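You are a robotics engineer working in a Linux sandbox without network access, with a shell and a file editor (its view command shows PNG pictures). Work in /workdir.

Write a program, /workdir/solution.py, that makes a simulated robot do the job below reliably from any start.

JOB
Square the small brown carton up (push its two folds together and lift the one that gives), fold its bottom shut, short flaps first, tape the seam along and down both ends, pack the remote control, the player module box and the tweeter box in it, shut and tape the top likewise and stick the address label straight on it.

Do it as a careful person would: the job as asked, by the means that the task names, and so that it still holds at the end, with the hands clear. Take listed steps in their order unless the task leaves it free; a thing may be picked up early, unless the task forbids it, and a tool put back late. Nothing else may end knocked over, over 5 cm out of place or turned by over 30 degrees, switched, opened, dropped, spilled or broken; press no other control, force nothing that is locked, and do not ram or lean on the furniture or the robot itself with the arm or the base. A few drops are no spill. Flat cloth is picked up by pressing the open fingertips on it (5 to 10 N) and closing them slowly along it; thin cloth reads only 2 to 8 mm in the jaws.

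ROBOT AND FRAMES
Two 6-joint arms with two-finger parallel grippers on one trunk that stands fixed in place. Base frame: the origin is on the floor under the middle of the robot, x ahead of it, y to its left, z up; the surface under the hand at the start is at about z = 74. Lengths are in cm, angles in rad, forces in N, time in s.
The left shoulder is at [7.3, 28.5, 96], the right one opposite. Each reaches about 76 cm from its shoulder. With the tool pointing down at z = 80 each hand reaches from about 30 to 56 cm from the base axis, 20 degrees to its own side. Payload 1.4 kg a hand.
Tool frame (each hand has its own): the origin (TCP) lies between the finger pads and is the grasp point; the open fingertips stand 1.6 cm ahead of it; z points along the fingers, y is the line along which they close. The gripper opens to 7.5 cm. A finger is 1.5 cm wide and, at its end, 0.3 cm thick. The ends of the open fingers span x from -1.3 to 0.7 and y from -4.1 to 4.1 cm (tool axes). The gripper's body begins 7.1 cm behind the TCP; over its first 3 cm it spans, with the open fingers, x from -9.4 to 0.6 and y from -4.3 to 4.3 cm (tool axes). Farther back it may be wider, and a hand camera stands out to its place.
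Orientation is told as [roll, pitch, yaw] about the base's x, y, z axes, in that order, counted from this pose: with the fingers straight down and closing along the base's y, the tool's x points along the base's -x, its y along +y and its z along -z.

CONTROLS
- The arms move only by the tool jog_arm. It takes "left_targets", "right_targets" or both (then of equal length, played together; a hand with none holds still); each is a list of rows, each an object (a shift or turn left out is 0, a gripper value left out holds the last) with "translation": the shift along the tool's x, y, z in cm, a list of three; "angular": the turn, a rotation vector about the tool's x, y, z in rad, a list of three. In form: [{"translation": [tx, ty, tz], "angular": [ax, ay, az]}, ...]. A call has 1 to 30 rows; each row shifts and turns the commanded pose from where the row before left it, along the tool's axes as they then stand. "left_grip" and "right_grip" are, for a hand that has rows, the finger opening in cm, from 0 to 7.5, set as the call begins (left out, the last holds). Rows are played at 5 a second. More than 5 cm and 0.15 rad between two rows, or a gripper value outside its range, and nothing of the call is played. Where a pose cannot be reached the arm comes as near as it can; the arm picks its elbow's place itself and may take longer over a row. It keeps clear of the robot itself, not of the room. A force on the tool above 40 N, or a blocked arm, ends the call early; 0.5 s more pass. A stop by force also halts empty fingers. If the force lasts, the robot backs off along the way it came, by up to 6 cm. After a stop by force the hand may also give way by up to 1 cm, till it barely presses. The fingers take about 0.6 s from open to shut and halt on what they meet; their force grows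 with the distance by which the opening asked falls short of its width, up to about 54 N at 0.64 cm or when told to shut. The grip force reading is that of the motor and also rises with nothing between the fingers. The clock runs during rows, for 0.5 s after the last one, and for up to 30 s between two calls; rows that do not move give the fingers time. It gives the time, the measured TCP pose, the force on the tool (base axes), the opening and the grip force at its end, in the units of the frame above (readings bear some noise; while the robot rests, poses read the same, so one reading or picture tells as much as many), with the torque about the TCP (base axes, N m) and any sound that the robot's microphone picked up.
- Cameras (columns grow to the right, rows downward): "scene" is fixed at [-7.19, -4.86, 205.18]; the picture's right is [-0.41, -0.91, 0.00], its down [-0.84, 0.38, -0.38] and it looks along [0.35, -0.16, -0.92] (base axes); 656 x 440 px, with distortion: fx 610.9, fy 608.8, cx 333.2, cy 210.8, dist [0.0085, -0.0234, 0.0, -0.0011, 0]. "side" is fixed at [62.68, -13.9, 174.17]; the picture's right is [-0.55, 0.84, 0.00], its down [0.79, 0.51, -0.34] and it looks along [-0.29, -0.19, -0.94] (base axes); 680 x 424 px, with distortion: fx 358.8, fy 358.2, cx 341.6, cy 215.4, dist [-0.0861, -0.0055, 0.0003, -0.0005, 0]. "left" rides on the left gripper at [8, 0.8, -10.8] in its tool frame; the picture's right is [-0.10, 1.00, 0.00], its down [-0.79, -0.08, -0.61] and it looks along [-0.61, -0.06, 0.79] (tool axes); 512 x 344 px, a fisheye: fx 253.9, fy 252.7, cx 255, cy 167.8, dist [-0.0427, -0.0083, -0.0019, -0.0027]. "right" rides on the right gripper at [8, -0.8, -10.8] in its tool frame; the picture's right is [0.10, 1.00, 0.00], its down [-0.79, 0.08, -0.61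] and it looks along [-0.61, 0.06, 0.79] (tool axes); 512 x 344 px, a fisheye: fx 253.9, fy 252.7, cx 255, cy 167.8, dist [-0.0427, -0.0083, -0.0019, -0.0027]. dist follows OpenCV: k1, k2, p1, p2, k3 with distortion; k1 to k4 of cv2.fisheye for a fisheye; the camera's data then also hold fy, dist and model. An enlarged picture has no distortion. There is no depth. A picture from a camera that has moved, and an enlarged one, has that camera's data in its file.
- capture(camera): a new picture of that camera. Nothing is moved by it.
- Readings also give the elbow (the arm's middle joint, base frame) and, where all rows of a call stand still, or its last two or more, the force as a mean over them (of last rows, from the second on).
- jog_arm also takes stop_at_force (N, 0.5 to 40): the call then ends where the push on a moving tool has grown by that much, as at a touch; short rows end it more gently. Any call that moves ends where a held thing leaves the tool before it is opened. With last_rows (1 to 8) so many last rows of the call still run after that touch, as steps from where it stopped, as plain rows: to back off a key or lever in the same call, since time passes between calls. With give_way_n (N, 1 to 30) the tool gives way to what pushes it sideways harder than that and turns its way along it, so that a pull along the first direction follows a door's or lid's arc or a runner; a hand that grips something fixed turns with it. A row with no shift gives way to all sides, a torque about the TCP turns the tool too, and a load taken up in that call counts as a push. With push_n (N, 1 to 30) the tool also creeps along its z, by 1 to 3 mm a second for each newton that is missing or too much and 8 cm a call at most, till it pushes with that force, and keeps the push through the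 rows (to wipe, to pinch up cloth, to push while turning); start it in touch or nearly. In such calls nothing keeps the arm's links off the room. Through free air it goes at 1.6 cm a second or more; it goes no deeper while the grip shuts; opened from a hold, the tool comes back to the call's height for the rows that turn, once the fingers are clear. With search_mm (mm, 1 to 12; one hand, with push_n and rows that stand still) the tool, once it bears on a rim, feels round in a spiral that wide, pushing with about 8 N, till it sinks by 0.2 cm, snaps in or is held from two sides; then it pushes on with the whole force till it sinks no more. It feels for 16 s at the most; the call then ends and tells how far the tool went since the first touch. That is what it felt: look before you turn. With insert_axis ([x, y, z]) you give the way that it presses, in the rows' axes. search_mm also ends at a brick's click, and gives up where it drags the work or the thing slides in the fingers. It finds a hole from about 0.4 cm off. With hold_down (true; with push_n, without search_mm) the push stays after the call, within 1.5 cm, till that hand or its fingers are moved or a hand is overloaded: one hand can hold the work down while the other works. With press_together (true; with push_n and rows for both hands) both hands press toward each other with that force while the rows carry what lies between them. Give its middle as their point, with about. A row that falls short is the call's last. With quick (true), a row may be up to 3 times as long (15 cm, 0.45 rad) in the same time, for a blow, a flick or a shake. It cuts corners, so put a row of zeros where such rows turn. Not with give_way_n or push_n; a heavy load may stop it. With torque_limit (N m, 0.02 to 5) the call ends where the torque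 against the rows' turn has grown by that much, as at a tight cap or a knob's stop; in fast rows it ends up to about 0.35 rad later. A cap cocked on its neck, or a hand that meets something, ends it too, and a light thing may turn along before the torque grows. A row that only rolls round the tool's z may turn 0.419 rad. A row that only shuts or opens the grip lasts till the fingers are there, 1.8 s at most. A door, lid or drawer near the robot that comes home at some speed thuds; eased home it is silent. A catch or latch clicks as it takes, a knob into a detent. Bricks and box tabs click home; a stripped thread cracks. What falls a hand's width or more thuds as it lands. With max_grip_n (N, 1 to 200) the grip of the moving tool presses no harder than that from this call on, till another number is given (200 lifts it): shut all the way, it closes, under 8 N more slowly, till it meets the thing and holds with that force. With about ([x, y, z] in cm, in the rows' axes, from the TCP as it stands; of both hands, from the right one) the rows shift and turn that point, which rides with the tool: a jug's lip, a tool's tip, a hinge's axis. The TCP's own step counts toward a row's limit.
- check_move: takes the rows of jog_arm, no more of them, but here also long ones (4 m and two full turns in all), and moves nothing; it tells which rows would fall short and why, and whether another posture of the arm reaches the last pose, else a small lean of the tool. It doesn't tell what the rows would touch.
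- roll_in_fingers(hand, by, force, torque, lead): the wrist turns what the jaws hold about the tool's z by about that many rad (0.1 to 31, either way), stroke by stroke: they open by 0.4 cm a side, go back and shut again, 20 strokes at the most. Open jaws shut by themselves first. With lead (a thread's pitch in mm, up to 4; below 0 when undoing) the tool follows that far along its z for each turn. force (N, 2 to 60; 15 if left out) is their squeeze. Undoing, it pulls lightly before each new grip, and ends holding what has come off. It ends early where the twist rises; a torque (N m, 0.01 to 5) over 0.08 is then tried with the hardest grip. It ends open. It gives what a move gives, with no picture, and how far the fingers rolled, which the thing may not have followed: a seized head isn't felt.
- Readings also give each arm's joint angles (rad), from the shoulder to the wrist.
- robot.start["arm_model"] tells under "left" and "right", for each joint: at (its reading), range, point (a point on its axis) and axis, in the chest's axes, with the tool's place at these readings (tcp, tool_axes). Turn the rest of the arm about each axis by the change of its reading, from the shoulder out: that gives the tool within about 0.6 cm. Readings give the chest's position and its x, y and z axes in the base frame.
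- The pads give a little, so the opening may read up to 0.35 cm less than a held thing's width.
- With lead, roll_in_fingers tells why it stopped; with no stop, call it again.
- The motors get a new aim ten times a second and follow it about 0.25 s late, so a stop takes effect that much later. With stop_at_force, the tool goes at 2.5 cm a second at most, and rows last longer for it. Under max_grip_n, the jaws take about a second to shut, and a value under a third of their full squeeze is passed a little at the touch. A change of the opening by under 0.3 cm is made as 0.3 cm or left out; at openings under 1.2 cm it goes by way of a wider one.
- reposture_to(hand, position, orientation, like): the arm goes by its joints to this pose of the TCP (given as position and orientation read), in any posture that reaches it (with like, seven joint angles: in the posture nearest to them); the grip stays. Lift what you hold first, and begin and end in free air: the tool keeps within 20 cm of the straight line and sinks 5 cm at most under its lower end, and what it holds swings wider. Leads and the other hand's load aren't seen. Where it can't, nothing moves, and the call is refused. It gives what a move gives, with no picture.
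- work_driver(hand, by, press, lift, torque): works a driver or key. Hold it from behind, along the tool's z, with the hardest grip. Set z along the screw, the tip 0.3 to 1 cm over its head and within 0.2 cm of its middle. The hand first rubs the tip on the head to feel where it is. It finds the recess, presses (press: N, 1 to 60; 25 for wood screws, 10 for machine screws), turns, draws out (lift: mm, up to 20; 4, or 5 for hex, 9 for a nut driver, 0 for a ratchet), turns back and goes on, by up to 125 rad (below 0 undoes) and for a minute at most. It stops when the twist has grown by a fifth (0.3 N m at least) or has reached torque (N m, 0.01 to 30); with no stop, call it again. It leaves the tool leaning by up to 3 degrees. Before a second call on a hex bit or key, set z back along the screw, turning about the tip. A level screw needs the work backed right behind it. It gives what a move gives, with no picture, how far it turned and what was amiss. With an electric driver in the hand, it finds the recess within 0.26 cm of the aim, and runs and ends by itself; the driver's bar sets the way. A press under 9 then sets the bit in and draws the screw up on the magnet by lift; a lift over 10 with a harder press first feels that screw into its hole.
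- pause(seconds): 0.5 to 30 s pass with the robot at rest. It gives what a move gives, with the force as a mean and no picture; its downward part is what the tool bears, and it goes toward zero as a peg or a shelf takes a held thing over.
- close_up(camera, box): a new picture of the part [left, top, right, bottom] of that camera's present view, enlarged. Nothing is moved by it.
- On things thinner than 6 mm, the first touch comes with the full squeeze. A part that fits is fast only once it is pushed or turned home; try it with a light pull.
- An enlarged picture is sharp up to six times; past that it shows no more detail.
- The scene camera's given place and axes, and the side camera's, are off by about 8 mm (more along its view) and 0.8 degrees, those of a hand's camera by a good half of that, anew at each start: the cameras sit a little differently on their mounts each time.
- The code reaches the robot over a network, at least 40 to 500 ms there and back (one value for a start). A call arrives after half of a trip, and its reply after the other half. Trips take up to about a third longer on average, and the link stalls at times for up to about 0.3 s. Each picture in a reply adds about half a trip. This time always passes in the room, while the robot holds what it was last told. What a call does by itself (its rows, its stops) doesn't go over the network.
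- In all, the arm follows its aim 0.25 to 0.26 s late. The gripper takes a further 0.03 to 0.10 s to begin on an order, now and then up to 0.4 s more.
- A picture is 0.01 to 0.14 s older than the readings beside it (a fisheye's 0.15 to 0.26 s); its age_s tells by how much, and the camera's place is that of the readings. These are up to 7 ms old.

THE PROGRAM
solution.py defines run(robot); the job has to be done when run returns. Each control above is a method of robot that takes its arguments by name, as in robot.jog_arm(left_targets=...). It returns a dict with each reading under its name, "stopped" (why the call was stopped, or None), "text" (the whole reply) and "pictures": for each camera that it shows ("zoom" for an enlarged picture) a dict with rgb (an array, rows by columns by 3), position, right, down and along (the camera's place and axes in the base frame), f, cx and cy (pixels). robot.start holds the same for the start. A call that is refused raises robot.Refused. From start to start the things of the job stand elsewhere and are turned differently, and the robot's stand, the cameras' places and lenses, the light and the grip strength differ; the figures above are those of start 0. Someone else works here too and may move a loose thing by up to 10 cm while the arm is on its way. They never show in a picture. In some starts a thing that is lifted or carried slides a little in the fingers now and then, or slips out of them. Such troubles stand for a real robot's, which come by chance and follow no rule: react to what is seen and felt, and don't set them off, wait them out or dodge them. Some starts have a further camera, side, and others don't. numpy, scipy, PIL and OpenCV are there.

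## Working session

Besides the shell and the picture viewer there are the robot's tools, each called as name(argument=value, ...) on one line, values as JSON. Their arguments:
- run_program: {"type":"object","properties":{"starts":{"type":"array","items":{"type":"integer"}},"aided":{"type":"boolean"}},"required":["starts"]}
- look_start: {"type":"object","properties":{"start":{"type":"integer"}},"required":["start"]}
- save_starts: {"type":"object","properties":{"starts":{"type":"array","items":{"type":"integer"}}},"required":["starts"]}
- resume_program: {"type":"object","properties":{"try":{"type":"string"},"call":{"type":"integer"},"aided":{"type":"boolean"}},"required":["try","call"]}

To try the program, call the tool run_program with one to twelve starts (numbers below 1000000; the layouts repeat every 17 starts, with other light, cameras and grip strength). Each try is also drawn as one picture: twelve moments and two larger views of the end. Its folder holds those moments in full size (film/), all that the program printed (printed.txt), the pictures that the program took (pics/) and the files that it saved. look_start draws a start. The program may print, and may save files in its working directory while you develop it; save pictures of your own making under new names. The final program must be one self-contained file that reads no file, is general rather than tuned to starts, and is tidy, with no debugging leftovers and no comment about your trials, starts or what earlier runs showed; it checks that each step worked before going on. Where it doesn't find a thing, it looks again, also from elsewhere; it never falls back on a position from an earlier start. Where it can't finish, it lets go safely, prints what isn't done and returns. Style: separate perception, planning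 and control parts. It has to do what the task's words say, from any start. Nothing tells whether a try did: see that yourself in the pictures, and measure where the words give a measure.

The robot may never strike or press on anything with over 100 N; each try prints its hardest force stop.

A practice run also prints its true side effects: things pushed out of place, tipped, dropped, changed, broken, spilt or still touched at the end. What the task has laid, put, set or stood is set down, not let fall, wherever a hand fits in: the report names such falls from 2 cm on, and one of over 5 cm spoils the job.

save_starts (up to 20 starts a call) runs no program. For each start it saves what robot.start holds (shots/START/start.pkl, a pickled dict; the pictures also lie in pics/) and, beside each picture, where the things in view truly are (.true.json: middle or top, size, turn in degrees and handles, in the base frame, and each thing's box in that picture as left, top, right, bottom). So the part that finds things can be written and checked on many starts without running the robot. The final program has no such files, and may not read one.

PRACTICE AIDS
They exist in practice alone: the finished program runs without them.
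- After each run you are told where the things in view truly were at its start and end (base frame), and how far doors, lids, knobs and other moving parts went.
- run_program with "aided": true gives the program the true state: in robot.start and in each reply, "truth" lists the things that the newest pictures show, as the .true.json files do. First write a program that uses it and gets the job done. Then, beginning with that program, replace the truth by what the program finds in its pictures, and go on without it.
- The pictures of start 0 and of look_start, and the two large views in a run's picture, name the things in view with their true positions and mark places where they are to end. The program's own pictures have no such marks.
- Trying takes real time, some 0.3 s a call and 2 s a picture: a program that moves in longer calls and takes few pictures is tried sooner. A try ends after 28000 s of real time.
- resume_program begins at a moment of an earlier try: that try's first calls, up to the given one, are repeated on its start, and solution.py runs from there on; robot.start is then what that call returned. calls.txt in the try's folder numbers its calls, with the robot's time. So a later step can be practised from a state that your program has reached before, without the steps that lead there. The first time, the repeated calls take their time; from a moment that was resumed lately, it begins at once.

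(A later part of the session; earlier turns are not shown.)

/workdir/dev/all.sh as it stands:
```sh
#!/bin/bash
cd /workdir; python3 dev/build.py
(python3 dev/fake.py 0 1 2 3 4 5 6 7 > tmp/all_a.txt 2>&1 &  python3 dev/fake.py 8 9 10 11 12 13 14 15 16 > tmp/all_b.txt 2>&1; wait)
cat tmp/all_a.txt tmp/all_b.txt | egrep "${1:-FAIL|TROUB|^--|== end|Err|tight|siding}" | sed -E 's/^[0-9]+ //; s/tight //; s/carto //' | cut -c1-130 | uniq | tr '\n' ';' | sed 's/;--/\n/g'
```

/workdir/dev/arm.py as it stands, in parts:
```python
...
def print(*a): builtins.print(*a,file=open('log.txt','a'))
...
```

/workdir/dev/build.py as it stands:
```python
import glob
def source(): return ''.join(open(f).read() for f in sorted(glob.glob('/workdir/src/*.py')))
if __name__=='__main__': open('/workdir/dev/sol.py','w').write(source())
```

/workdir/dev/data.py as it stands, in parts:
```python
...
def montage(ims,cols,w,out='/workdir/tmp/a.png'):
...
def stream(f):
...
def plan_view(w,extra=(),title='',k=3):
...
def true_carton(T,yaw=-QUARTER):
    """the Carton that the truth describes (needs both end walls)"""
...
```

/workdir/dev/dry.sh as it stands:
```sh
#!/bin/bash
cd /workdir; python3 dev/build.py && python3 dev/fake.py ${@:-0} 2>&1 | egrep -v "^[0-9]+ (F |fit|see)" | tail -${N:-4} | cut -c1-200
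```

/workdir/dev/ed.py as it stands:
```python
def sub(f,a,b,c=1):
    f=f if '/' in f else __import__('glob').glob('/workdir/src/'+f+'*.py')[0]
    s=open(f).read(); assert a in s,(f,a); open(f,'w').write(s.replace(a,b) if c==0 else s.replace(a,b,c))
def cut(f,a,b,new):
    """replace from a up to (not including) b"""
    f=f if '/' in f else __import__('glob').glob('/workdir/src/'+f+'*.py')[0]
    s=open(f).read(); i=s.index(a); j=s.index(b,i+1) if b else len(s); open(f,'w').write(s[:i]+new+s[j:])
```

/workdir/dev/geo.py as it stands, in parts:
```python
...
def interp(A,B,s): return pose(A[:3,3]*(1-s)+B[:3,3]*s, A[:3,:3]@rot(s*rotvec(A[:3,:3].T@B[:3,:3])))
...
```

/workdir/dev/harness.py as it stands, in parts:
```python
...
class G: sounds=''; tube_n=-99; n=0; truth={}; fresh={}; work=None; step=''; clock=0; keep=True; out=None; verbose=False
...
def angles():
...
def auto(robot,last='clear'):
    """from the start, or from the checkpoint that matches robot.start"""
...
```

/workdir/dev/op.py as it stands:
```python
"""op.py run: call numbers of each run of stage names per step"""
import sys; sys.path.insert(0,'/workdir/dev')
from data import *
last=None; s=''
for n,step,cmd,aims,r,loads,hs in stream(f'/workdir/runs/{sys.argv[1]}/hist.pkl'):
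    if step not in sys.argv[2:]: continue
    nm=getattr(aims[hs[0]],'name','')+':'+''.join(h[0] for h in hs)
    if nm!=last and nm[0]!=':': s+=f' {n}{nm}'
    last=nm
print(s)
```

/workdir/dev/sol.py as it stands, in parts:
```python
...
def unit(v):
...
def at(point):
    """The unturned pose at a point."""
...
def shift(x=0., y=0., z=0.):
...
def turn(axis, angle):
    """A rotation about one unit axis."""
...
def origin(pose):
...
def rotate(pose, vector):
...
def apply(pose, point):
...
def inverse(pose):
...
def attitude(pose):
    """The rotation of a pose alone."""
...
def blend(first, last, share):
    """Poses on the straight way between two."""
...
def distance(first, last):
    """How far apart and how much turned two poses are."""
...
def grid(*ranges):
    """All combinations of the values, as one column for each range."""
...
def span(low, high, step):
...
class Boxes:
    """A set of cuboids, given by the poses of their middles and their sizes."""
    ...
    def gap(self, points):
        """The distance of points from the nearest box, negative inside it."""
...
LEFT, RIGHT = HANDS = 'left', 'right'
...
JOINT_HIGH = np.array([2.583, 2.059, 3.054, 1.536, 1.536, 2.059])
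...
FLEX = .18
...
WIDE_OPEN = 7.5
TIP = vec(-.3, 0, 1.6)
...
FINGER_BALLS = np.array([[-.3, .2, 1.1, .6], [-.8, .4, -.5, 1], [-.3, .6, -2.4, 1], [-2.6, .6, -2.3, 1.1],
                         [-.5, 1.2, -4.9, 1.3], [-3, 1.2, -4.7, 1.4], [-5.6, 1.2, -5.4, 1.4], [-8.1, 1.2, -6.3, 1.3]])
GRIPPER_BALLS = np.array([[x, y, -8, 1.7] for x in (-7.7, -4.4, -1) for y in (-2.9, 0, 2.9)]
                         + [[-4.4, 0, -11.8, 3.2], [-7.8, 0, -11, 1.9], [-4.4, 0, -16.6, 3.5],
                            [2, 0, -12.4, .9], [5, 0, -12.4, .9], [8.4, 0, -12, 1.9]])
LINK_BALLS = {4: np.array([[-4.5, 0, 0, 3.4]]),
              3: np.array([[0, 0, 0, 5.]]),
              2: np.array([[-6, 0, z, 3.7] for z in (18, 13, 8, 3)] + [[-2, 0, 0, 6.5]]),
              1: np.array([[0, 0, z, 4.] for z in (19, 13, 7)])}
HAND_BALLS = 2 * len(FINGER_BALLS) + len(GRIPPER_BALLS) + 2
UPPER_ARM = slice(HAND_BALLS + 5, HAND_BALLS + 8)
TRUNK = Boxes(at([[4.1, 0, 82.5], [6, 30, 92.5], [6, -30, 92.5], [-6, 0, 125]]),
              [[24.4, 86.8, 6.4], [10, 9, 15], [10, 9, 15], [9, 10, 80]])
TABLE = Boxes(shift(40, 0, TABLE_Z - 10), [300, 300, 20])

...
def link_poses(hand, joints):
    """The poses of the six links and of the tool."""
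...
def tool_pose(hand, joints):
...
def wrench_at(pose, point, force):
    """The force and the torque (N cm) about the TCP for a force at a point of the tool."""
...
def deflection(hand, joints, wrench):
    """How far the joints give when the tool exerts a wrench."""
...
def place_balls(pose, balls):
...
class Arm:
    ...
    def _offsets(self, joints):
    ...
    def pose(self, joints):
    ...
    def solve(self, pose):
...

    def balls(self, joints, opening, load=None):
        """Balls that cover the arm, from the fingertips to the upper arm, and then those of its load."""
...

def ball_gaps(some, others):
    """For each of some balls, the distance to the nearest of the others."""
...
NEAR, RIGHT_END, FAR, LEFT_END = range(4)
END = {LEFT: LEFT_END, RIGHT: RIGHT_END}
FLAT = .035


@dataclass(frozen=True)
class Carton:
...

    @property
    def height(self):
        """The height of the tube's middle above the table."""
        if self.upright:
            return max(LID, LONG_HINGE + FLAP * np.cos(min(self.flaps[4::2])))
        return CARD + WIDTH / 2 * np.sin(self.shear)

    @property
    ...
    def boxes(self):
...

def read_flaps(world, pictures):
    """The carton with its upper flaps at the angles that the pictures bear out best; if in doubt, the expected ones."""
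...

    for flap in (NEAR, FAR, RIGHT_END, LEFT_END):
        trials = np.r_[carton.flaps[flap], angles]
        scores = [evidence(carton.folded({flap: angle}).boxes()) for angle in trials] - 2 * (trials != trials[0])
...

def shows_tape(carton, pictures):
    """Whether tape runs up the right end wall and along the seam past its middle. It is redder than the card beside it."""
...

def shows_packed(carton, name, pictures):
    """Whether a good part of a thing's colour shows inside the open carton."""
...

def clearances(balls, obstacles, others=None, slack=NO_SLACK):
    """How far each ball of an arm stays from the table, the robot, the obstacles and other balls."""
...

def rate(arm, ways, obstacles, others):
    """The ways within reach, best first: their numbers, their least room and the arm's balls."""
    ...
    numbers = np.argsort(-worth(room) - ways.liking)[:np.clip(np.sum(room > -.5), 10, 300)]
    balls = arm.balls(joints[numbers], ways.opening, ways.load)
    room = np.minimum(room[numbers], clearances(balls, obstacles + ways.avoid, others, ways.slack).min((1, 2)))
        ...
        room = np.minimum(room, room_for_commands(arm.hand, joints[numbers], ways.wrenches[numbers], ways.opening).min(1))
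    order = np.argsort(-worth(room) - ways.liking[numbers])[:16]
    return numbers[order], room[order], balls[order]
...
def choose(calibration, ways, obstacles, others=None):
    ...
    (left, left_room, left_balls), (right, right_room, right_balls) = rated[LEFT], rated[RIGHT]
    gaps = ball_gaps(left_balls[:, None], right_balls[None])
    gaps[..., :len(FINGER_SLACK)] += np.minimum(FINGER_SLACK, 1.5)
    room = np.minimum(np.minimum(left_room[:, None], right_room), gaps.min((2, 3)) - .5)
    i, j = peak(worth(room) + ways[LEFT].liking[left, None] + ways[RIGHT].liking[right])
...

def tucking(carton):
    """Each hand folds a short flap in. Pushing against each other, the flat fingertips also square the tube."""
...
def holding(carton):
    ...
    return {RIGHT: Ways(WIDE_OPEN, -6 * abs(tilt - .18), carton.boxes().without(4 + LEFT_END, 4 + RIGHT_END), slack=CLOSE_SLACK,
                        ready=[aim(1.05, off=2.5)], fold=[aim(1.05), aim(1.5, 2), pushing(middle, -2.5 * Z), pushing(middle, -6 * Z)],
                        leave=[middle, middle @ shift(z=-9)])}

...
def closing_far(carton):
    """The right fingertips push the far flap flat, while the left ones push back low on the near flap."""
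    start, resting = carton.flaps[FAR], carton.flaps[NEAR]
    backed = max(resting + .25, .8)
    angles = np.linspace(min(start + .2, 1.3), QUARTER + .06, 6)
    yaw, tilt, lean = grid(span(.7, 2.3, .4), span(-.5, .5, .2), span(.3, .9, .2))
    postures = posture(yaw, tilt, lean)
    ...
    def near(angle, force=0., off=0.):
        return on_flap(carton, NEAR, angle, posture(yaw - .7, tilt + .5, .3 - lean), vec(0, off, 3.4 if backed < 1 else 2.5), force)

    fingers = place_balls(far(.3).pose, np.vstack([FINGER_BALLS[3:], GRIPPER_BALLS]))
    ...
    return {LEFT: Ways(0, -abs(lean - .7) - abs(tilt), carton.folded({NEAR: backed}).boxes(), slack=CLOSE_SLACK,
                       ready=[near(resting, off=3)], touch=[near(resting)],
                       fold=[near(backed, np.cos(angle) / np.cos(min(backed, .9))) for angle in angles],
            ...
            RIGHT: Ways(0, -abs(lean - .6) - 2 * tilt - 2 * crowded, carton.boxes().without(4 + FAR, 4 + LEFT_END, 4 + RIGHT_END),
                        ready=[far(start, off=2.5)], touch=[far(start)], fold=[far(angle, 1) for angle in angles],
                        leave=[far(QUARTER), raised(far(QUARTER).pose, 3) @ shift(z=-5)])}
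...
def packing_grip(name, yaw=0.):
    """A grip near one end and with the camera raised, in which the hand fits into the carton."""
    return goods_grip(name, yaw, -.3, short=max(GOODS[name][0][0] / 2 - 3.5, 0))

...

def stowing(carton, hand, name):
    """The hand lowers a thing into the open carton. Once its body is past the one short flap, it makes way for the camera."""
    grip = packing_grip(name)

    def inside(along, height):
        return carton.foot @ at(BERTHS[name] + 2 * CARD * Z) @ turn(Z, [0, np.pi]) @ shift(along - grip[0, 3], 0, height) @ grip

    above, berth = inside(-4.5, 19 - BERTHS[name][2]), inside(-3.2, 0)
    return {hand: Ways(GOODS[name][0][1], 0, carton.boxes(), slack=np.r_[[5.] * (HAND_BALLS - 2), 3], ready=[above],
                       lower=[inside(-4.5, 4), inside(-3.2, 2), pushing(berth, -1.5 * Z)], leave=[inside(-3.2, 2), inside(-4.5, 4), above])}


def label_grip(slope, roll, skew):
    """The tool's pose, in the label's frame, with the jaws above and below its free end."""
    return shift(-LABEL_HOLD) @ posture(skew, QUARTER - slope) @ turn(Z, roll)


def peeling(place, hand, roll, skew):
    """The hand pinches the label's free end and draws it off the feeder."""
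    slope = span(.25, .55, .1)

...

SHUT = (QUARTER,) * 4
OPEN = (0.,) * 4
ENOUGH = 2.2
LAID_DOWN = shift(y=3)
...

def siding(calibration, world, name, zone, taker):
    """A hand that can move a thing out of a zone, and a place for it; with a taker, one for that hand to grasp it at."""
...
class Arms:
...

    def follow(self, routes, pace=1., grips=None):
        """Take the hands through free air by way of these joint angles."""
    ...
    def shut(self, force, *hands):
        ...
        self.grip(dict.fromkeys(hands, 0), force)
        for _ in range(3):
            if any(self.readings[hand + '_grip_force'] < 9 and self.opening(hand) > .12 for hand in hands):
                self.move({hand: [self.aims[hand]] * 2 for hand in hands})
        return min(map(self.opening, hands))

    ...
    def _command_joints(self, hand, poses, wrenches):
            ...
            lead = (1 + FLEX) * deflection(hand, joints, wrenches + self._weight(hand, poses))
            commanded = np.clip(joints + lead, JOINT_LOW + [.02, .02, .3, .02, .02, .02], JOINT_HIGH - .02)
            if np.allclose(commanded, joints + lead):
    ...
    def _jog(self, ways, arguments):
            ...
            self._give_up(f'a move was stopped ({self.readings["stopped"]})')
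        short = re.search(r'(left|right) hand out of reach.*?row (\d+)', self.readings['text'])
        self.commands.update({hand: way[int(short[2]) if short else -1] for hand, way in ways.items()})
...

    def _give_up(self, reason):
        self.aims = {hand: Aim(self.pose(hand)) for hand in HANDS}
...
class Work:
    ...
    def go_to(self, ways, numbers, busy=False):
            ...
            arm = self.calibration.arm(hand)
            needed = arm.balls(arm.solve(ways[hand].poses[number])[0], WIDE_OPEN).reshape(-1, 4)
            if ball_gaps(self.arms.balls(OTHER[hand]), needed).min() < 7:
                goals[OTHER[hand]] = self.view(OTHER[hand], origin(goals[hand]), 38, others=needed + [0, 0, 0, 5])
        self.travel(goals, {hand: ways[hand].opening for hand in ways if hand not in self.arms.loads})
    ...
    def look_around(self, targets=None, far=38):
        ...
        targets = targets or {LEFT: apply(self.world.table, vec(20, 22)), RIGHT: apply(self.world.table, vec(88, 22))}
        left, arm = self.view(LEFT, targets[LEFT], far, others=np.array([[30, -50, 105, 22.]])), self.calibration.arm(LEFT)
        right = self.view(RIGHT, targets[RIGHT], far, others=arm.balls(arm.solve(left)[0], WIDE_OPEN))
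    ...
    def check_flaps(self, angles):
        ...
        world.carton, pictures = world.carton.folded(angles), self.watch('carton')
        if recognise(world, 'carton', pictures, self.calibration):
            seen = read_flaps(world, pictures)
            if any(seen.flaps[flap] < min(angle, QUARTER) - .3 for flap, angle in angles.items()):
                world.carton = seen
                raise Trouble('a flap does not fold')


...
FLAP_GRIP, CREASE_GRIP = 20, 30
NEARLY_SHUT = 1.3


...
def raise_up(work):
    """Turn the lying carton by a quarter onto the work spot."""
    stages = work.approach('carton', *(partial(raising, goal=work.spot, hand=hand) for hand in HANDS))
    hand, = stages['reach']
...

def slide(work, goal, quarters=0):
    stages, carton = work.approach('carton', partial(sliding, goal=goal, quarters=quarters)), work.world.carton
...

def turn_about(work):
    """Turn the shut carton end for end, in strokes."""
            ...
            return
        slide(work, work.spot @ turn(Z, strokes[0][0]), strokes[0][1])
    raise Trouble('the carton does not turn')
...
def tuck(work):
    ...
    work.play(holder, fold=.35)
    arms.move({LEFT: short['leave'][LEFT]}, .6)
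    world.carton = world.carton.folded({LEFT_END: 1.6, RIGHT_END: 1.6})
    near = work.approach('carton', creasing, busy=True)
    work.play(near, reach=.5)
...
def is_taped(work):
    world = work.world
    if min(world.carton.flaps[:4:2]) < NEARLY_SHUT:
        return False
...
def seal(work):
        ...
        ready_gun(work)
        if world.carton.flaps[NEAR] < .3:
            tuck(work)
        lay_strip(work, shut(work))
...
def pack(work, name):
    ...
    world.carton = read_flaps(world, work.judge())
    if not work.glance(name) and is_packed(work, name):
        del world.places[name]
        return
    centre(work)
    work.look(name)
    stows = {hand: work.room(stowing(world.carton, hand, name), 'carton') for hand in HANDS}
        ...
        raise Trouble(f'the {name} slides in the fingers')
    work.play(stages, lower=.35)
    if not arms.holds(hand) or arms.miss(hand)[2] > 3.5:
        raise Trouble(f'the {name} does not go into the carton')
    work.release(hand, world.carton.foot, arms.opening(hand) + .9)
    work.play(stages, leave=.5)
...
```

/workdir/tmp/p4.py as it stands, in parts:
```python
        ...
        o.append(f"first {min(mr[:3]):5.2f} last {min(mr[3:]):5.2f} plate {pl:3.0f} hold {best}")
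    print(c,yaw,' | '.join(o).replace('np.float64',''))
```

run_program(starts=[0], aided=true)

```text
start 0: the program ran to its end; ended at 21 s after 21 calls; force stops 0; side effects: none; picture: runs/068_start0/film.png
truly, at the start (base frame, cm): small brown carton middle [29.0, -20.1, 74.2], turned -108.0 degrees; remote control middle [52.7, -26.6, 74.9], turned 166.0 degrees; small brown carton inside top [25.0, -18.8, 81.3], turned -108.0 degrees; player module box middle [52.0, -10.0, 75.4], turned 14.0 degrees; tweeter box middle [40.9, -7.2, 75.8], turned -176.0 degrees; address label middle [69.0, -8.2, 81.5], turned -141.0 degrees; small brown carton back wall middle [24.6, -33.4, 75.1], turned to 178.0 degrees (shut 90.0, open 0.0); small brown carton back top flap middle [32.6, -36.0, 75.1], turned to 0.0 degrees (shut 90.0, open 0.0); small brown carton back bottom flap middle [16.6, -30.7, 75.1], turned to 0.0 degrees (shut 90.0, open 0.0); small brown carton left bottom flap middle [22.3, -14.7, 74.8], turned to 0.0 degrees (shut 90.0, open 0.0); small brown carton left wall middle [29.9, -17.2, 74.8], turned to 2.0 degrees (shut 90.0, open 0.0); small brown carton front top flap middle [36.9, -22.7, 74.2], turned to 0.0 degrees (shut 90.0, open 0.0); small brown carton front bottom flap middle [21.0, -17.5, 74.2], turned to 0.0 degrees (shut 90.0, open 0.0); small brown carton left top flap middle [37.5, -19.7, 74.8], turned to 0.0 degrees (shut 90.0, open 0.0); red tape gun middle [14.3, -51.4, 76.9], turned -26.0 degrees; carton leaflet middle [56.1, -52.1, 87.3], turned -128.0 degrees
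truly, at the end (base frame, cm): small brown carton middle [29.0, -20.1, 74.2], turned -108.0 degrees; remote control middle [52.7, -26.6, 74.9], turned 166.0 degrees; small brown carton inside top [25.0, -18.8, 81.3], turned -108.0 degrees; player module box middle [52.0, -10.0, 75.4], turned 14.0 degrees; tweeter box middle [40.9, -7.2, 75.8], turned -176.0 degrees; address label middle [69.0, -8.2, 81.5], turned -141.0 degrees; small brown carton back top flap middle [32.6, -36.0, 75.1], turned to 0.0 degrees (shut 90.0, open 0.0); small brown carton back wall middle [24.6, -33.4, 75.1], turned to 178.0 degrees (shut 90.0, open 0.0); small brown carton front top flap middle [36.9, -22.7, 74.2], turned to 0.0 degrees (shut 90.0, open 0.0); small brown carton back bottom flap middle [16.6, -30.7, 75.1], turned to 0.0 degrees (shut 90.0, open 0.0); small brown carton left top flap middle [37.5, -19.7, 74.8], turned to 0.0 degrees (shut 90.0, open 0.0); small brown carton left wall middle [29.9, -17.2, 74.8], turned to 2.0 degrees (shut 90.0, open 0.0); red tape gun middle [14.3, -51.4, 76.9], turned -26.0 degrees; small brown carton front bottom flap middle [21.0, -17.5, 74.2], turned to 0.0 degrees (shut 90.0, open 0.0); small brown carton left bottom flap middle [22.3, -14.7, 74.8], turned to 0.0 degrees (shut 90.0, open 0.0); carton leaflet middle [56.1, -52.1, 87.3], turned -128.0 degrees
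truly, parts that move: small brown carton back wall turns from 90 (shut) to 0 (open) degrees: 178 at the start, 178 to 178 on the way, 178 at the end; small brown carton back top flap turns from 90 (shut) to 0 (open) degrees: 0 at the start, 0 to 0 on the way, 0 at the end; small brown carton back bottom flap turns from 90 (shut) to 0 (open) degrees: 0 at the start, 0 to 0 on the way, 0 at the end; small brown carton left bottom flap turns from 90 (shut) to 0 (open) degrees: 0 at the start, 0 to 0 on the way, 0 at the end; small brown carton left wall turns from 90 (shut) to 0 (open) degrees: 2 at the start, 2 to 2 on the way, 2 at the end; small brown carton front top flap turns from 90 (shut) to 0 (open) degrees: 0 at the start, 0 to 0 on the way, 0 at the end; small brown carton front bottom flap turns from 90 (shut) to 0 (open) degrees: 0 at the start, 0 to 0 on the way, 0 at the end; small brown carton left top flap turns from 90 (shut) to 0 (open) degrees: 0 at the start, 0 to 0 on the way, 0 at the end
```

```bash
cd /workdir && sed 's/np.float64//g; s/right hand out of reach, approached as far as the arm can//' runs/068*/log.txt | cut -c1-260
```

```text
1 (0, 0, 0) [27.62, -34.71, 97.86] [27.28, 1.82, 95.76] None []
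5 (-4, 0, 0) [13.66, -34.61, 98.04] [27.37, 1.81, 97.07] None [": row 4 (row 4: the arm would meet the robot's body; short by 2.0 cm and 0.0 rad)"]
2 (0, 0, 0) [13.67, -34.61, 98.04] [27.33, 1.75, 97.66] None []
2 (4, 0, 0) [21.45, -34.66, 97.75] [27.31, 1.8, 98.32] None []
1 (0, 0, 0) [21.56, -34.68, 97.8] [27.3, 1.8, 98.62] None []
4 ((1.51), (-0.01), (0.02)) [27.45, -34.69, 97.96] [27.34, 1.82, 99.78] None []
7 (-3, 0, 0) [13.73, -34.8, 98.04] [27.27, 1.83, 101.13] None [": row 5 (row 5: the arm would meet the robot's body; short by 0.9 cm and 0.0 rad)"]
2 (0, 0, 0) [13.67, -34.83, 98.01] [27.27, 1.83, 101.13] None ['left hand out of reach, approached as far as the arm can: row 1 (row 1: joint 4 at its end (1 is at the shoulder); short by 0.5 cm and 0.0 rad)']
2 (4, 0, 0) [21.37, -34.76, 97.96] [27.27, 1.88, 101.18] None ['left hand out of reach, approached as far as the arm can: row 2 (row 2: joint 4 at its end (1 is at the shoulder); short by 0.5 cm and 0.0 rad)']
1 (0, 0, 0) [21.38, -34.75, 97.91] [27.22, 1.89, 101.15] None []
4 ((1.56), (0.01), (-0.01)) [22.91, -34.83, 97.9] [27.22, 1.89, 101.15] None ['left hand out of reach, approached as far as the arm can: row 1 (row 1: joint 4 at its end (1 is at the shoulder); short by 0.4 cm and 0.0 rad)']
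20 (-1, 0, 0) [21.23, -34.71, 97.94] [27.12, 1.93, 101.31] None ['left hand out of reach, approached as far as the arm can: row 2 (row 2: joint 4 at its end (1 is at the shoulder); short by 0.4 cm and 0.0 rad)']
2 (0, 0, 0) [21.25, -34.7, 97.94] [27.09, 1.98, 101.46] None ['left hand out of reach, approached as far as the arm can: row 2 (row 2: joint 4 at its end (1 is at the shoulder); short by 0.4 cm and 0.0 rad)']
2 (4, 0, 0) [28.89, -34.81, 97.91] [27.12, 2.02, 101.85] None ['left hand out of reach, approached as far as the arm can: row 2 (row 2: joint 4 at its end (1 is at the shoulder); short by 0.4 cm and 0.0 rad)']
1 (0, 0, 0) [28.94, -34.84, 97.84] [27.02, 2.06, 101.88] None []
4 ((-0.33), (0.03), (0.0)) [28.88, -34.82, 97.9] [27.02, 2.06, 101.88] None ['left hand out of reach, approached as far as the arm can: row 1 (row 1: joint 4 at its end (1 is at the shoulder); short by 0.4 cm and 0.0 rad)']
9 (-2.3, 0, 0) [24.34, -34.67, 97.83] [26.98, 2.09, 102.12] None ['left hand out of reach, approached as far as the arm can: row 2 (row 2: joint 4 at its end (1 is at the shoulder); short by 0.4 cm and 0.0 rad)']
2 (0, 0, 0) [24.28, -34.65, 97.82] [26.99, 2.2, 102.28] None ['left hand out of reach, approached as far as the arm can: row 2 (row 2: joint 4 at its end (1 is at the shoulder); short by 0.4 cm and 0.0 rad)']
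2 (4, 0, 0) [32.02, -34.76, 97.92] [26.96, 2.23, 102.46] None ['left hand out of reach, approached as far as the arm can: row 2 (row 2: joint 4 at its end (1 is at the shoulder); short by 0.5 cm and 0.0 rad)']
1 (0, 0, 0) [32.11, -34.75, 97.91] [26.91, 2.24, 102.46] None []
4 ((-1.12), (0.01), (-0.01)) [31.13, -34.62, 97.74] [26.91, 2.24, 102.46] None ['left hand out of reach, approached as far as the arm can: row 1 (row 1: joint 4 at its end (1 is at the shoulder); short by 0.4 cm and 0.0 rad)']
```

```bash
cd /workdir
cat > tmp/e.py <<'EOF'
import sys; sys.path.insert(0,'/workdir/dev')
from ed import *
cut('b_','TRUNK = ','TABLE = Boxes','''TRUNK = Boxes(at([[4.1, 0, 82.6], [-6, 0, 125], [6, 30, 93], [6, -30, 93], [4.2, 30, 87.5], [4.2, -30, 87.5]]),
              [[24.4, 86.8, 6.6], [9, 10, 80], [11.5, 11.5, 15], [11.5, 11.5, 15], [11.5, 18, 4], [11.5, 18, 4]])
''')
cut('b_','    def balls(self, joints','def ball_gaps','''    def balls(self, joints, opening, load=None, lead=0.):
        """Balls that cover the arm, from the fingertips to the upper arm, and then those of its load.

        Each is given twice: where it is, and where the robot reckons it to be by a command that leads the joints.
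        """
        finger = FINGER_BALLS + [0, opening / 2, 0, 0]
        fingers = np.stack([finger, finger * [1, -1, 1, 1]], 1).reshape(-1, 4)
        parts = [(6, fingers), (6, GRIPPER_BALLS), *LINK_BALLS.items()] + ([] if load is None else [(6, load)])
        true = [self.foot @ pose for pose in link_poses(self.hand, joints + self._offsets(joints))]
        return np.concatenate([np.concatenate([place_balls(poses[link], balls) for link, balls in parts], -2)
                               for poses in (true, link_poses(self.hand, joints + lead))], -1)


''')
cut('d1','def clearances','def rate','''def leeway(gaps):
    """The room that a gap amounts to where the robot keeps clear of itself by its own reckoning."""
    return 3 * (gaps - .6)


def arm_gaps(some, others, slack):
    """For each of an arm's balls, the room to those of the other arm."""
    gaps = ball_gaps(some, others)
    gaps[..., :len(slack)] += slack
    return np.minimum(gaps, leeway(ball_gaps(some[..., 4:], others[..., 4:])))


def clearances(balls, obstacles, others=None, slack=NO_SLACK):
    """How far each ball of an arm stays from the table, the robot, the obstacles and other balls."""
    gaps, reckoned = (obstacles + TRUNK + TABLE).gap(balls[..., :3]) - balls[..., 3], balls[..., :UPPER_ARM.start, 4:]
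    gaps[..., :len(slack)] += slack
    gaps[..., UPPER_ARM] += [0, 3, 9]
    if others is not None:
        gaps = np.minimum(gaps, arm_gaps(balls, others, slack))
    loose = np.r_[:HAND_BALLS, UPPER_ARM.stop:balls.shape[-2]]
    for part, room in ((loose, ball_gaps(balls[..., loose, :], balls[..., UPPER_ARM, :]) + 1),
                       (slice(HAND_BALLS), leeway(ball_gaps(reckoned[..., :HAND_BALLS, :], balls[..., UPPER_ARM, 4:]))),
                       (slice(UPPER_ARM.start), leeway(TRUNK.gap(reckoned[..., :3]) - reckoned[..., 3]))):
        gaps[..., part] = np.minimum(gaps[..., part], room)
    return gaps


''')
cut('d1','    balls = arm.balls(joints[numbers]','    order = np.argsort(-worth','''    lead = (1 + FLEX) * deflection(arm.hand, joints[numbers], ways.wrenches[numbers])
    balls = arm.balls(joints[numbers], ways.opening, ways.load, lead)
    room = np.minimum(room[numbers], clearances(balls, obstacles + ways.avoid, others, ways.slack).min((1, 2)))
''')
cut('d1','    gaps = ball_gaps(left_balls','    room = np.minimum(np.minimum(left_room','''    gaps = arm_gaps(left_balls[:, None], right_balls[None], np.minimum(FINGER_SLACK, 1.5))
''')
sub('f_',"needed = arm.balls(arm.solve(ways[hand].poses[number])[0], WIDE_OPEN).reshape(-1, 4)","needed = np.concatenate(arm.balls(arm.solve(ways[hand].poses[number])[0], WIDE_OPEN))")
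sub('f_',"needed + [0, 0, 0, 5])","needed + [0, 0, 0, 5] * 2)")
sub('f_',"np.array([[30, -50, 105, 22.]])","np.array([[30, -50, 105, 22.] * 2])")
sub('e_',"JOINT_LOW + [.02, .02, .3, .02, .02, .02], JOINT_HIGH - .02","JOINT_LOW + [.03, .03, .35, .03, .03, .03], JOINT_HIGH - .03")
cut('e_','        short = re.search','    def _give_up','''        shorts = re.findall(r'(left|right) hand out of reach.*?row (\\d+).*?short by ([\\d.]+) cm', self.readings['text'])
        row = min(int(short[1]) for short in shorts) if shorts else len(way) - 1
        self.commands.update({hand: way[row] for hand, way in ways.items()})
        for hand, _, short in shorts:
            resting = tool_pose(hand, self._resting_command(hand))
            apart = distance(self.commands[hand], resting)[0]
            self.commands[hand] = blend(self.commands[hand], resting, min(float(short) / (apart + .01), 1))
        if any(float(short[2]) > 2 for short in shorts):
            self._give_up('a hand does not reach its aim')
        if row < len(way) - 1:
            self._jog({hand: np.concatenate([blend(self.commands[hand], way[row + 1], [0, .5]), way[row + 1:]])
                       for hand, way in ways.items()}, arguments)

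''')
EOF
python3 tmp/e.py; cat > solution.py <<'EOF'
import sys; sys.path.insert(0,'/workdir/dev')
from harness import *
G.abort=False; G.patience=5
def run(robot): auto(robot)
EOF
time N=30 dev/dry.sh 0 | tr '\n' ';'
```

```text
    return Picture(camera, data, self.arms, self.calibration);  File "/workdir/dev/sol.py", line 559, in __init__;    self.place(calibration);    ~~~~~~~~~~^^^^^^^^^^^^^;  File "/workdir/dev/sol.py", line 567, in place;    balls = np.concatenate([calibration.arm(hand).balls(self.joints[hand], self.openings[hand], self.loads.get(hand));                            ~~~~~~~~~~~~~~~~~~~~~~~~~~~~~~~~~~~~~~~~~~~~~~~~~~~~~~~~~~~~~~~~~~~~~~~~~~~~~~~~~~~~~~~~~;                            + [0, 0, 0, .3 if hand == self.camera else .9] for hand in HANDS]);                            ^~~~~~~~~~~~~~~~~~~~~~~~~~~~~~~~~~~~~~~~~~~~~~;ValueError: operands could not be broadcast together with shapes (41,8) (4,) ;;During handling of the above exception, another exception occurred:;;Traceback (most recent call last):;  File "/workdir/dev/fake.py", line 40, in <module>;    for n in sys.argv[1:]: print('--',n); G.n=0; G.start=int(n); g['run'](Fake(int(n)));                                                                 ~~~~~~~~^^^^^^^^^^^^^^;  File "/workdir/solution.py", line 4, in run;    def run(robot): auto(robot);                    ~~~~^^^^^^^;  File "/workdir/dev/harness.py", line 208, in auto;    if t<1: return go(robot,steps('survey',last));                   ~~^^^^^^^^^^^^^^^^^^^^^^^^^^^^;  File "/workdir/dev/harness.py", line 149, in go;    mark('fail');    ~~~~^^^^^^^^;  File "/workdir/dev/harness.py", line 119, in mark;    w=G.work; r=w.arms.readings; w.arms.readings={k:v for k,v in r.items() if k!='pictures'};                ^^^^^^;AttributeError: 'NoneType'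 object has no attribute 'arms';
real	0m0.496s
user	0m0.624s
sys	0m0.050s
```

```bash
cd /workdir && sed -i 's/self.loads.get(hand))$/self.loads.get(hand))[:, :4]/' src/c1_pictures.py && python3 dev/build.py && cat > tmp/h.py <<'EOF'
import sys; sys.path.insert(0,'/workdir/dev')
from data import *
import harness
for d in sorted(glob.glob('/workdir/runs/06[345]_*')):
    T=dict(stream(d+'/truth.pkl')); fits=list(stream(d+'/fits.pkl'))
    for n,step,cmd,aims,r,loads,hs in stream(d+'/hist.pkl'):
        if hs==[RIGHT] and getattr(aims[RIGHT],'name','')=='fold' and r['right_grip_width']>7:
            f=[f for f in fits if f[0]<=n][-1]
            try: c=true_carton(T[n],f[7].yaw)
            except Exception: continue
            q=read_joints(r,RIGHT); P=f[6].arm(RIGHT).pose(q-FLEX*deflection(RIGHT,q,aims[RIGHT].wrench))
            print(d[-11:],step,'aim',apply(inverse(c.top)@aims[RIGHT].pose,TIP),'is',apply(inverse(c.top)@P,TIP),np.degrees(c.flaps[:4]).round())
EOF
python3 tmp/h.py
```

```text
/063_start0 seal1 aim [ 0.   0.2 -0.2] is [ 1.  -0.3 -1.1] [ -0. 100.   0. 110.]
/063_start1 seal1 aim [ 0.2  0.3 -0.2] is [ 1.  -0.5 -1.1] [ -1. 102. -13. 112.]
/064_start1 seal3 aim [ 0.2  0.2 -0.2] is [ 1.1 -0.4 -0.5] [ -1.  94.  -2. 104.]
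/065_start0 seal1 aim [-0.4 -0.  -0.2] is [ 0.6 -0.5 -0.6] [  2.  95.  -1. 106.]
065_start12 seal1 aim [ 0.   0.  -0.2] is [ 1.1 -0.6 -1. ] [ -0. 102.   1. 115.]
065_start16 seal1 aim [ 0.1 -0.1 -0.2] is [ 0.9 -0.6 -0.4] [ -0.  94.   0. 116.]
/065_start2 seal1 aim [ 0.2  0.1 -0.2] is [ 1.4 -0.5 -1. ] [ -0.  98.   1. 116.]
/065_start2 seal1 aim [ 0.2  0.1 -0.2] is [ 1.1 -0.6 -1.1] [  5. 100.  -0. 108.]
/065_start3 seal1 aim [ 0.2  0.2 -0.2] is [ 1.  -0.2 -0.6] [ -0.  95.  -0. 114.]
/065_start3 seal3 aim [ 4.8 -1.3 -0.2] is [16.3 -1.6  4. ] [15.  2.  0.  3.]
/065_start3 seal3 aim [ 4.6 -2.9 -0.2] is [16.9 -3.   4.4] [15.  1.  0.  1.]
/065_start4 seal1 aim [ 0.2  0.2 -0.2] is [ 0.8 -0.5 -1. ] [ -0. 101.   1. 116.]
/065_start7 seal1 aim [ 0.3  0.3 -0.2] is [ 1.2 -0.2 -0.6] [ -0.  93.   0. 112.]
```

```bash
cd /workdir && cat > tmp/e.py <<'EOF'
import sys; sys.path.insert(0,'/workdir/dev')
from ed import *
# tape first
cut('c5','def shows_tape','def shows_packed','')
sub('c5','def read_flaps(world, pictures):','''def tape_at(spots, carton, pictures):
    """At which of these poses on the carton there is tape. It is redder than the card beside it."""
    def contrast(picture, spot):
        strips = [apply(spot, vec(*grid([-.5, 0, .5], np.outer([-1, 1], aside).ravel()), .1)) for aside in ([.7, 1.3], [3.4, 4])]
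        shown = [picture.shows(points, carton.boxes()) for points in strips]
        if min(map(sum, shown)) < 6 or unit(apply(inverse(spot), origin(picture.pose)))[2] < .2:
            return 0
        middle, beside = (pick(picture.colours, picture.project(points[some])) @ [1, -2, 0] for points, some in zip(strips, shown))
        return np.median(middle) - np.median(beside)

    return [max(contrast(picture, spot) for picture in pictures) > .055 for spot in spots]


def shows_tape(carton, pictures):
    """Whether tape runs up the right end wall and along the seam past its middle."""
    wall = carton.top @ shift(LENGTH / 2 + CARD) @ turn(Y, QUARTER)
    return all(tape_at([*wall @ shift([3.9, 1.6]), *carton.top @ shift([8.8, 5.9, 3, 0])], carton, pictures))


def read_flaps(world, pictures):''')
sub('c5','''    for flap in (NEAR, FAR, RIGHT_END, LEFT_END):
        trials''','''    shut = carton.folded(dict(enumerate(SHUT)))
    if carton.is_shut and sum(tape_at(shut.top @ shift(span(-8.8, 8.8, 2.9)), shut, pictures)) > 1:
        return shut
    for flap in (NEAR, FAR, RIGHT_END, LEFT_END):
        trials''')
sub('d3','SHUT = (QUARTER,) * 4\nOPEN = (0.,) * 4\n','')
sub('g3','NEARLY_SHUT = 1.3\n','')
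sub('b_','FLAT = .035\n','FLAT = .035\nOPEN, SHUT, NEARLY_SHUT = (0.,) * 4, (QUARTER,) * 4, 1.3\n')
sub('b_','''    @property
    def foot(self):''','''    @property
    def is_shut(self):
        """Whether the long flaps at its first mouth lie flat."""
        return min(self.flaps[NEAR], self.flaps[FAR]) > NEARLY_SHUT

    @property
    def foot(self):''')
sub('g4',"if min(world.carton.flaps[:4:2]) < NEARLY_SHUT:","if not world.carton.is_shut:")
cut('f_',"        if recognise(world, 'carton', pictures, self.calibration):\n            seen",None,'''        recognise(world, 'carton', pictures, self.calibration)
        seen = read_flaps(world, pictures)
        if any(seen.flaps[flap] < min(angle, QUARTER) - .3 for flap, angle in angles.items()):
            world.carton = seen
            raise Trouble('a flap does not fold')
''')
# holder
sub('d2',"fold=[aim(1.05), aim(1.5, 2), pushing(middle, -2.5 * Z), pushing(middle, -6 * Z)],\n                        leave","\n                        fold=[aim(1.05), aim(1.5, 2), *(pushing(middle, rotate(carton.foot, vec(-1.2, .4, -down))) for down in (2.5, 6))],\n                        leave")
sub('d2',"ready=[aim(1.05, off=2.5)], \n","ready=[aim(1.05, off=2.5)],\n")
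sub('e_','''    def follow(self''','''    def nudge(self, hand, direction):
        """Overcome the friction that keeps a pressing hand off its aim along a direction."""
        for _ in range(3):
            aim, off = self.aims[hand], self.miss(hand) @ direction
            if abs(off) > .3:
                self.move({hand: [Aim(aim.pose, aim.wrench + wrench_at(aim.pose, TIP, np.clip(-1.5 * off, -1, 1) * direction))]})

    def lower(self, hand, way):
        """Go down through aims in short steps, and tell whether nothing held the hand up."""
        for aim in as_aims(way):
            first = self.aims[hand].pose
            for pose in blend(first, aim.pose, np.linspace(0, 1, int(distance(first, aim.pose)[0] / 2.2) + 2)[1:]):
                self.move({hand: [pose]}, .3)
                if self.miss(hand)[2] > 1.2:
                    return False
        return True

    def follow(self''')
sub('g4',"""    arms.move({LEFT: short['leave'][LEFT]}, .6)
    world.carton = world.carton.folded({LEFT_END: 1.6, RIGHT_END: 1.6})
""","""    arms.nudge(RIGHT, rotate(world.carton.foot, X))
    arms.move({LEFT: short['leave'][LEFT]}, .6)
    work.check_flaps({LEFT_END: 1.6, RIGHT_END: 1.6})
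""")
# far flap
sub('d2','''    """The right fingertips push the far flap flat, while the left ones push back low on the near flap."""''','''    """The right fingertips push the far flap flat, while the left ones push back low on the near flap.

    First the near flap has to get the short ones down, or the far one jams on them.
    """''')
sub('d2',"vec(0, off, 3.4 if backed < 1 else 2.5), force)\n","vec(0, off, 3.7 if backed < 1 else 2.5), force)\n")
sub('d2',"touch=[near(resting)],","touch=[near(resting), pushing(near(backed).pose, rotate(carton.foot, steep))],")
sub('d2',"touch=[far(start)],","touch=[far(start), far(start, .75 * steep[1])],\n                       ")
sub('d2',"    backed = max(resting + .25, .8)\n","    backed = max(resting + .25, .8)\n    steep = 6.5 * vec(0, np.cos(backed + .22), -np.sin(backed + .22))\n")
# stowing
cut('d2','def stowing','def label_grip','''def stowing(carton, hand, name):
    """The hand lowers a thing through the middle of the mouth, and leans to reach its berth at one side.

    Once its body is past the one short flap, it makes way for the camera.
    """
    grip, (_, across, height) = packing_grip(name), BERTHS[name] + 2 * CARD * Z
    middle = FLAP / 2 * (np.sin(carton.flaps[NEAR]) - np.sin(carton.flaps[FAR]))

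    def inside(up, share=1.):
        along = np.interp(height + up + grip[2, 3], [4.5, 6.5], [-3.2, -4.5])
        lean = share * (across + .8) / 18
        return (carton.foot @ shift(0, middle + share * (across - middle), height + up + 2 * abs(lean)) @ turn(X, lean)
                @ turn(Z, [0, np.pi]) @ shift(along - grip[0, 3]) @ grip)

    way = [inside(19 - height, 0), inside(5, 0), inside(3.5, .5), inside(1.7)]
    return {hand: Ways(GOODS[name][0][1], 0, carton.boxes(), slack=np.full(HAND_BALLS - 1, 2.), ready=way[:1], lower=way[1:],
                       set_down=[pushing(inside(0), -1.5 * Z)], leave=way[::-1])}


''')
sub('d2',"- 3.5, 0))","- 3.5, .8))")
cut('g5',"    work.play(stages, lower=.35)","    work.release(hand, world.carton.foot","""    if not arms.lower(hand, stages['lower'][hand]) or not arms.holds(hand):
        arms.move({hand: [raised(arms.pose(hand), 2), *stages['ready'][hand]]}, .4)
        raise Trouble(f'the {name} does not go into the carton')
    work.play(stages, set_down=.3)
""")
# spreading
sub('d2','def tucking(carton):','''def spreading(carton, flaps):
    """From inside, a fingertip of each hand bends one of two opposite flaps outward, so far that it springs back upright."""
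    yaw, tilt, lean = grid(span(-.8, .8, .4), span(-.3, .6, .15), [0, .3, .6])
    ways = {}
    for (hand, side), flap in zip(SIDE.items(), flaps):
        postures = attitude(carton.foot) @ posture(QUARTER, tilt, side * lean) @ turn(Z, yaw + side * QUARTER * (flap % 2 == 0))

        def aim(angle, force=0., off=0.):
            face = carton.hinges()[flap] @ turn(X, -angle)
            inward = unit(rotate(face, Y) * [1, 1, 0])
            return pushing(touch(apply(face, vec(0, CARD / 2, FLAP)) + off * inward - 1.8 * Z, inward, postures), -force * inward)

        start = carton.flaps[flap]
        last = -.15 - .5 * np.clip(start, 0, .6)
        ways[hand] = Ways(0, -abs(yaw) - 3 * abs(tilt) - lean, ready=[raised(aim(start, off=1.8).pose, 5)], lower=[aim(start, off=1.8)],
                          bend=[aim(angle, 1) for angle in np.linspace(start, last, 4)[1:]],
                          leave=[aim(0, off=1), raised(aim(0, off=1.5).pose, 5)])
    return ways


def tucking(carton):''')
cut('g3','def slide(','def turn_about','''def spread(work, flaps):
    """Straighten two opposite flaps, if one leans into the mouth."""
    world = work.world
    for _ in range(3):
        if max(world.carton.flaps[flap] for flap in flaps) > .15:
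            stages = work.approach('carton', partial(spreading, flaps=flaps), partial(spreading, flaps=flaps[::-1]))
            work.foresee(world.carton.folded(dict.fromkeys(flaps, 0)), world.carton)
            work.play(stages, lower=.4)
            work.arms.push(stages['bend'], 2.5)
            work.play(stages, leave=.5)
            world.carton = read_flaps(world, work.judge())


def slide(work, goal, *plans):
    stages, carton = work.approach('carton', *plans), work.world.carton
    work.foresee(*map(carton.placed, blend(carton.foot, goal, [1, .67, .33, 0])))
    work.play(stages, pinch=.4, slide=.45, leave=.6)
    work.judge()


def bring(work, goal):
    """Slide the carton to a place, in as many strokes as it takes."""
    for _ in range(4):
        carton = work.world.carton
        apart, turned = distance(carton.foot, goal)
        if apart < 2.5 and turned < .12:
            return
        slide(work, goal, *(partial(sliding, goal=place, quarters=quarters) for place in blend(carton.foot, goal, [1, .67, .33])
                            for quarters in ((0, 1, -1) if carton.upright and turned > .5 else (0,))))


def centre(work):
    bring(work, work.spot)


''')
sub('g3',"        slide(work, work.spot @ turn(Z, strokes[0][0]), strokes[0][1])","        goal = work.spot @ turn(Z, strokes[0][0])\n        slide(work, goal, partial(sliding, goal=goal, quarters=strokes[0][1]))")
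sub('g3','''    for _ in range(3):
        stages = work.approach('carton', partial(truing''','''    for _ in range(3):
        if work.room(truing(world.carton, work.spot), 'carton') < 0:
            centre(work)
        stages = work.approach('carton', partial(truing''')
sub('g3','''    stages = work.approach('carton', *(partial(raising''','''    bring(work, raising_spot(work.calibration, work.world, work.spot))
    stages = work.approach('carton', *(partial(raising''')
sub('d3','def siding(','''def raising_spot(calibration, world, spot):
    """From where a hand can raise the lying carton; if possible, from where it is."""
    carton = world.carton

    def plans(goal):
        yield [raising(carton.placed(goal), spot, hand) for hand in HANDS]
        if goal is not goals[0]:
            yield sliding(carton, goal, 0)

    along, across, yaw = grid(span(-8, 8, 2), span(-3, 7, 2), np.radians(span(-30, 10, 10)))
    goals = [carton.foot, *spot @ turn(Z, yaw) @ shift(along, across)]
    likings = np.r_[.5, -.04 * np.hypot(along, across - 3) - 1.2 * abs(yaw)]
    return best_place(calibration, goals, likings, plans, world.obstacles('carton'), 1)


def siding(''')
EOF
python3 tmp/e.py; time N=30 dev/dry.sh 0 | cut -c1-150| tr '\n' ';'
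```

```text
-- 0;0 == survey t=0 cpu=1;0 == room t=0 cpu=1;0 siding twee l [41 -7] [51 12] 0s;8 siding play r [52 -10] [42 -45] 0s;17 siding remo r [53 -27] [66 -24] 0s;30 == square t=73 cpu=5;42 == up1 t=104 cpu=5;51 == seal1 t=128 cpu=6;122 == about1 t=295 cpu=8;135 == seal2 t=339 cpu=10;161 == up2 t=428 cpu=10;175 == pack1 t=469 cpu=11;175 siding remo r [66 -24] [45 -34] 0s;204 == pack2 t=526 cpu=12;222 == pack3 t=564 cpu=12;222 siding twee l [51 12] [45 4] 1s;251 == seal3 t=631 cpu=14;310 == about2 t=774 cpu=15;323 == seal4 t=817 cpu=17;349 == gun t=904 cpu=17;355 == label t=919 cpu=17;375 == clear t=972 cpu=18;376 == end t=974 cpu=18;
real	0m17.089s
user	0m17.233s
sys	0m0.659s
```

```bash
cd /workdir && cat > tmp/e.py <<'EOF'
import sys; sys.path.insert(0,'/workdir/dev')
from ed import *
sub('b_',"END = {LEFT","LONG_FLAPS, SHORT_FLAPS = (NEAR, FAR), (LEFT_END, RIGHT_END)\nEND = {LEFT")
sub('g4',"""        if world.carton.flaps[NEAR] < .3:
""","""        if world.carton.flaps[NEAR] < .3 or min(world.carton.flaps[flap] for flap in SHORT_FLAPS) < 1.22:
            spread(work, LONG_FLAPS)
""")
sub('g5',"""    if not work.glance(name) and is_packed(work, name):
        del world.places[name]
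        return
    centre(work)
""","""    centre(work)
    for flaps in (LONG_FLAPS, SHORT_FLAPS):
        spread(work, flaps)
    if not work.glance(name) and is_packed(work, name):
        del world.places[name]
        return
""")
EOF
python3 tmp/e.py; time dev/all.sh "FAIL|TROUB|^--|== end|Err|tight"
```

```text
-- 0;== end t=974 cpu=18
 1;== end t=888 cpu=41
 2;== end t=899 cpu=65
 3;== end t=970 cpu=87
 4;== end t=895 cpu=106
 5;TROUBLE there is no clear way for the hands pack:2825 set_aside:2482 put_down:2471 go_to:2256 travel:2296;FAIL RuntimeError dev patience persist:2931
 6;== end t=953 cpu=175
 7;square lift -0.11;== end t=962 cpu=217
 8;== end t=883 cpu=29
 9;square lift 0.04;== end t=886 cpu=54
 10;== end t=944 cpu=77
 11;== end t=929 cpu=102
 12;== end t=890 cpu=125
 13;seal1 leave -0.46;seal2 leave -0.46;seal3 leave -0.46;seal4 leave -0.46;== end t=912 cpu=145
 14;TROUBLE the flat carton does not come to its place make_room:2532;FAIL RuntimeError dev patience persist:2931
 15;TROUBLE there is no place with enough room make_room:2513 work_spot:1888 best_place:1843;FAIL RuntimeError dev patience persist:2931
 16;== end t=980 cpu=305;
real	5m7.269s
user	8m32.055s
sys	0m9.672s
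```

```bash
cd /workdir && cat > tmp/pv.py <<'EOF'
import sys; sys.path.insert(0,'/workdir/dev')
from data import *
import sol
W=pickle.load(open('/workdir/tmp/worlds.pkl','rb')); cal=Calibration(); ims=[]
for n in map(int,sys.argv[1:]):
    w=W[n]; ex=[]
    try:
        s=work_spot(cal,w); ex.append((Carton(*planar(s),True).boxes(),(255,0,255)))
        g=squaring_spot(cal,w,s); ex.append((w.carton.placed(g).boxes(),(0,160,160))); print(n,np.array(planar(s))*[1,1,57.3],np.array(planar(g))*[1,1,57.3])
    except Trouble as e: print(n,e)
    ims.append(plan_view(w,ex,n))
montage(ims,3,450)
EOF
python3 tmp/pv.py 5 7 9 13 14 15
```

```text
5 [ 38.    -6.   -80.01] [  38.     -6.   -120.01]
7 [ 36.   -18.   -90.01] [  29.    -30.12 -120.01]
9 [ 42.   -16.   -90.01] [ 40.61  -8.12 -80.01]
13 [ 42.   -14.   -90.01] [  41.65  -15.97 -100.01]
14 [ 42.   -16.   -90.01] [  41.65  -17.97 -100.01]
15 there is no place with enough room
```

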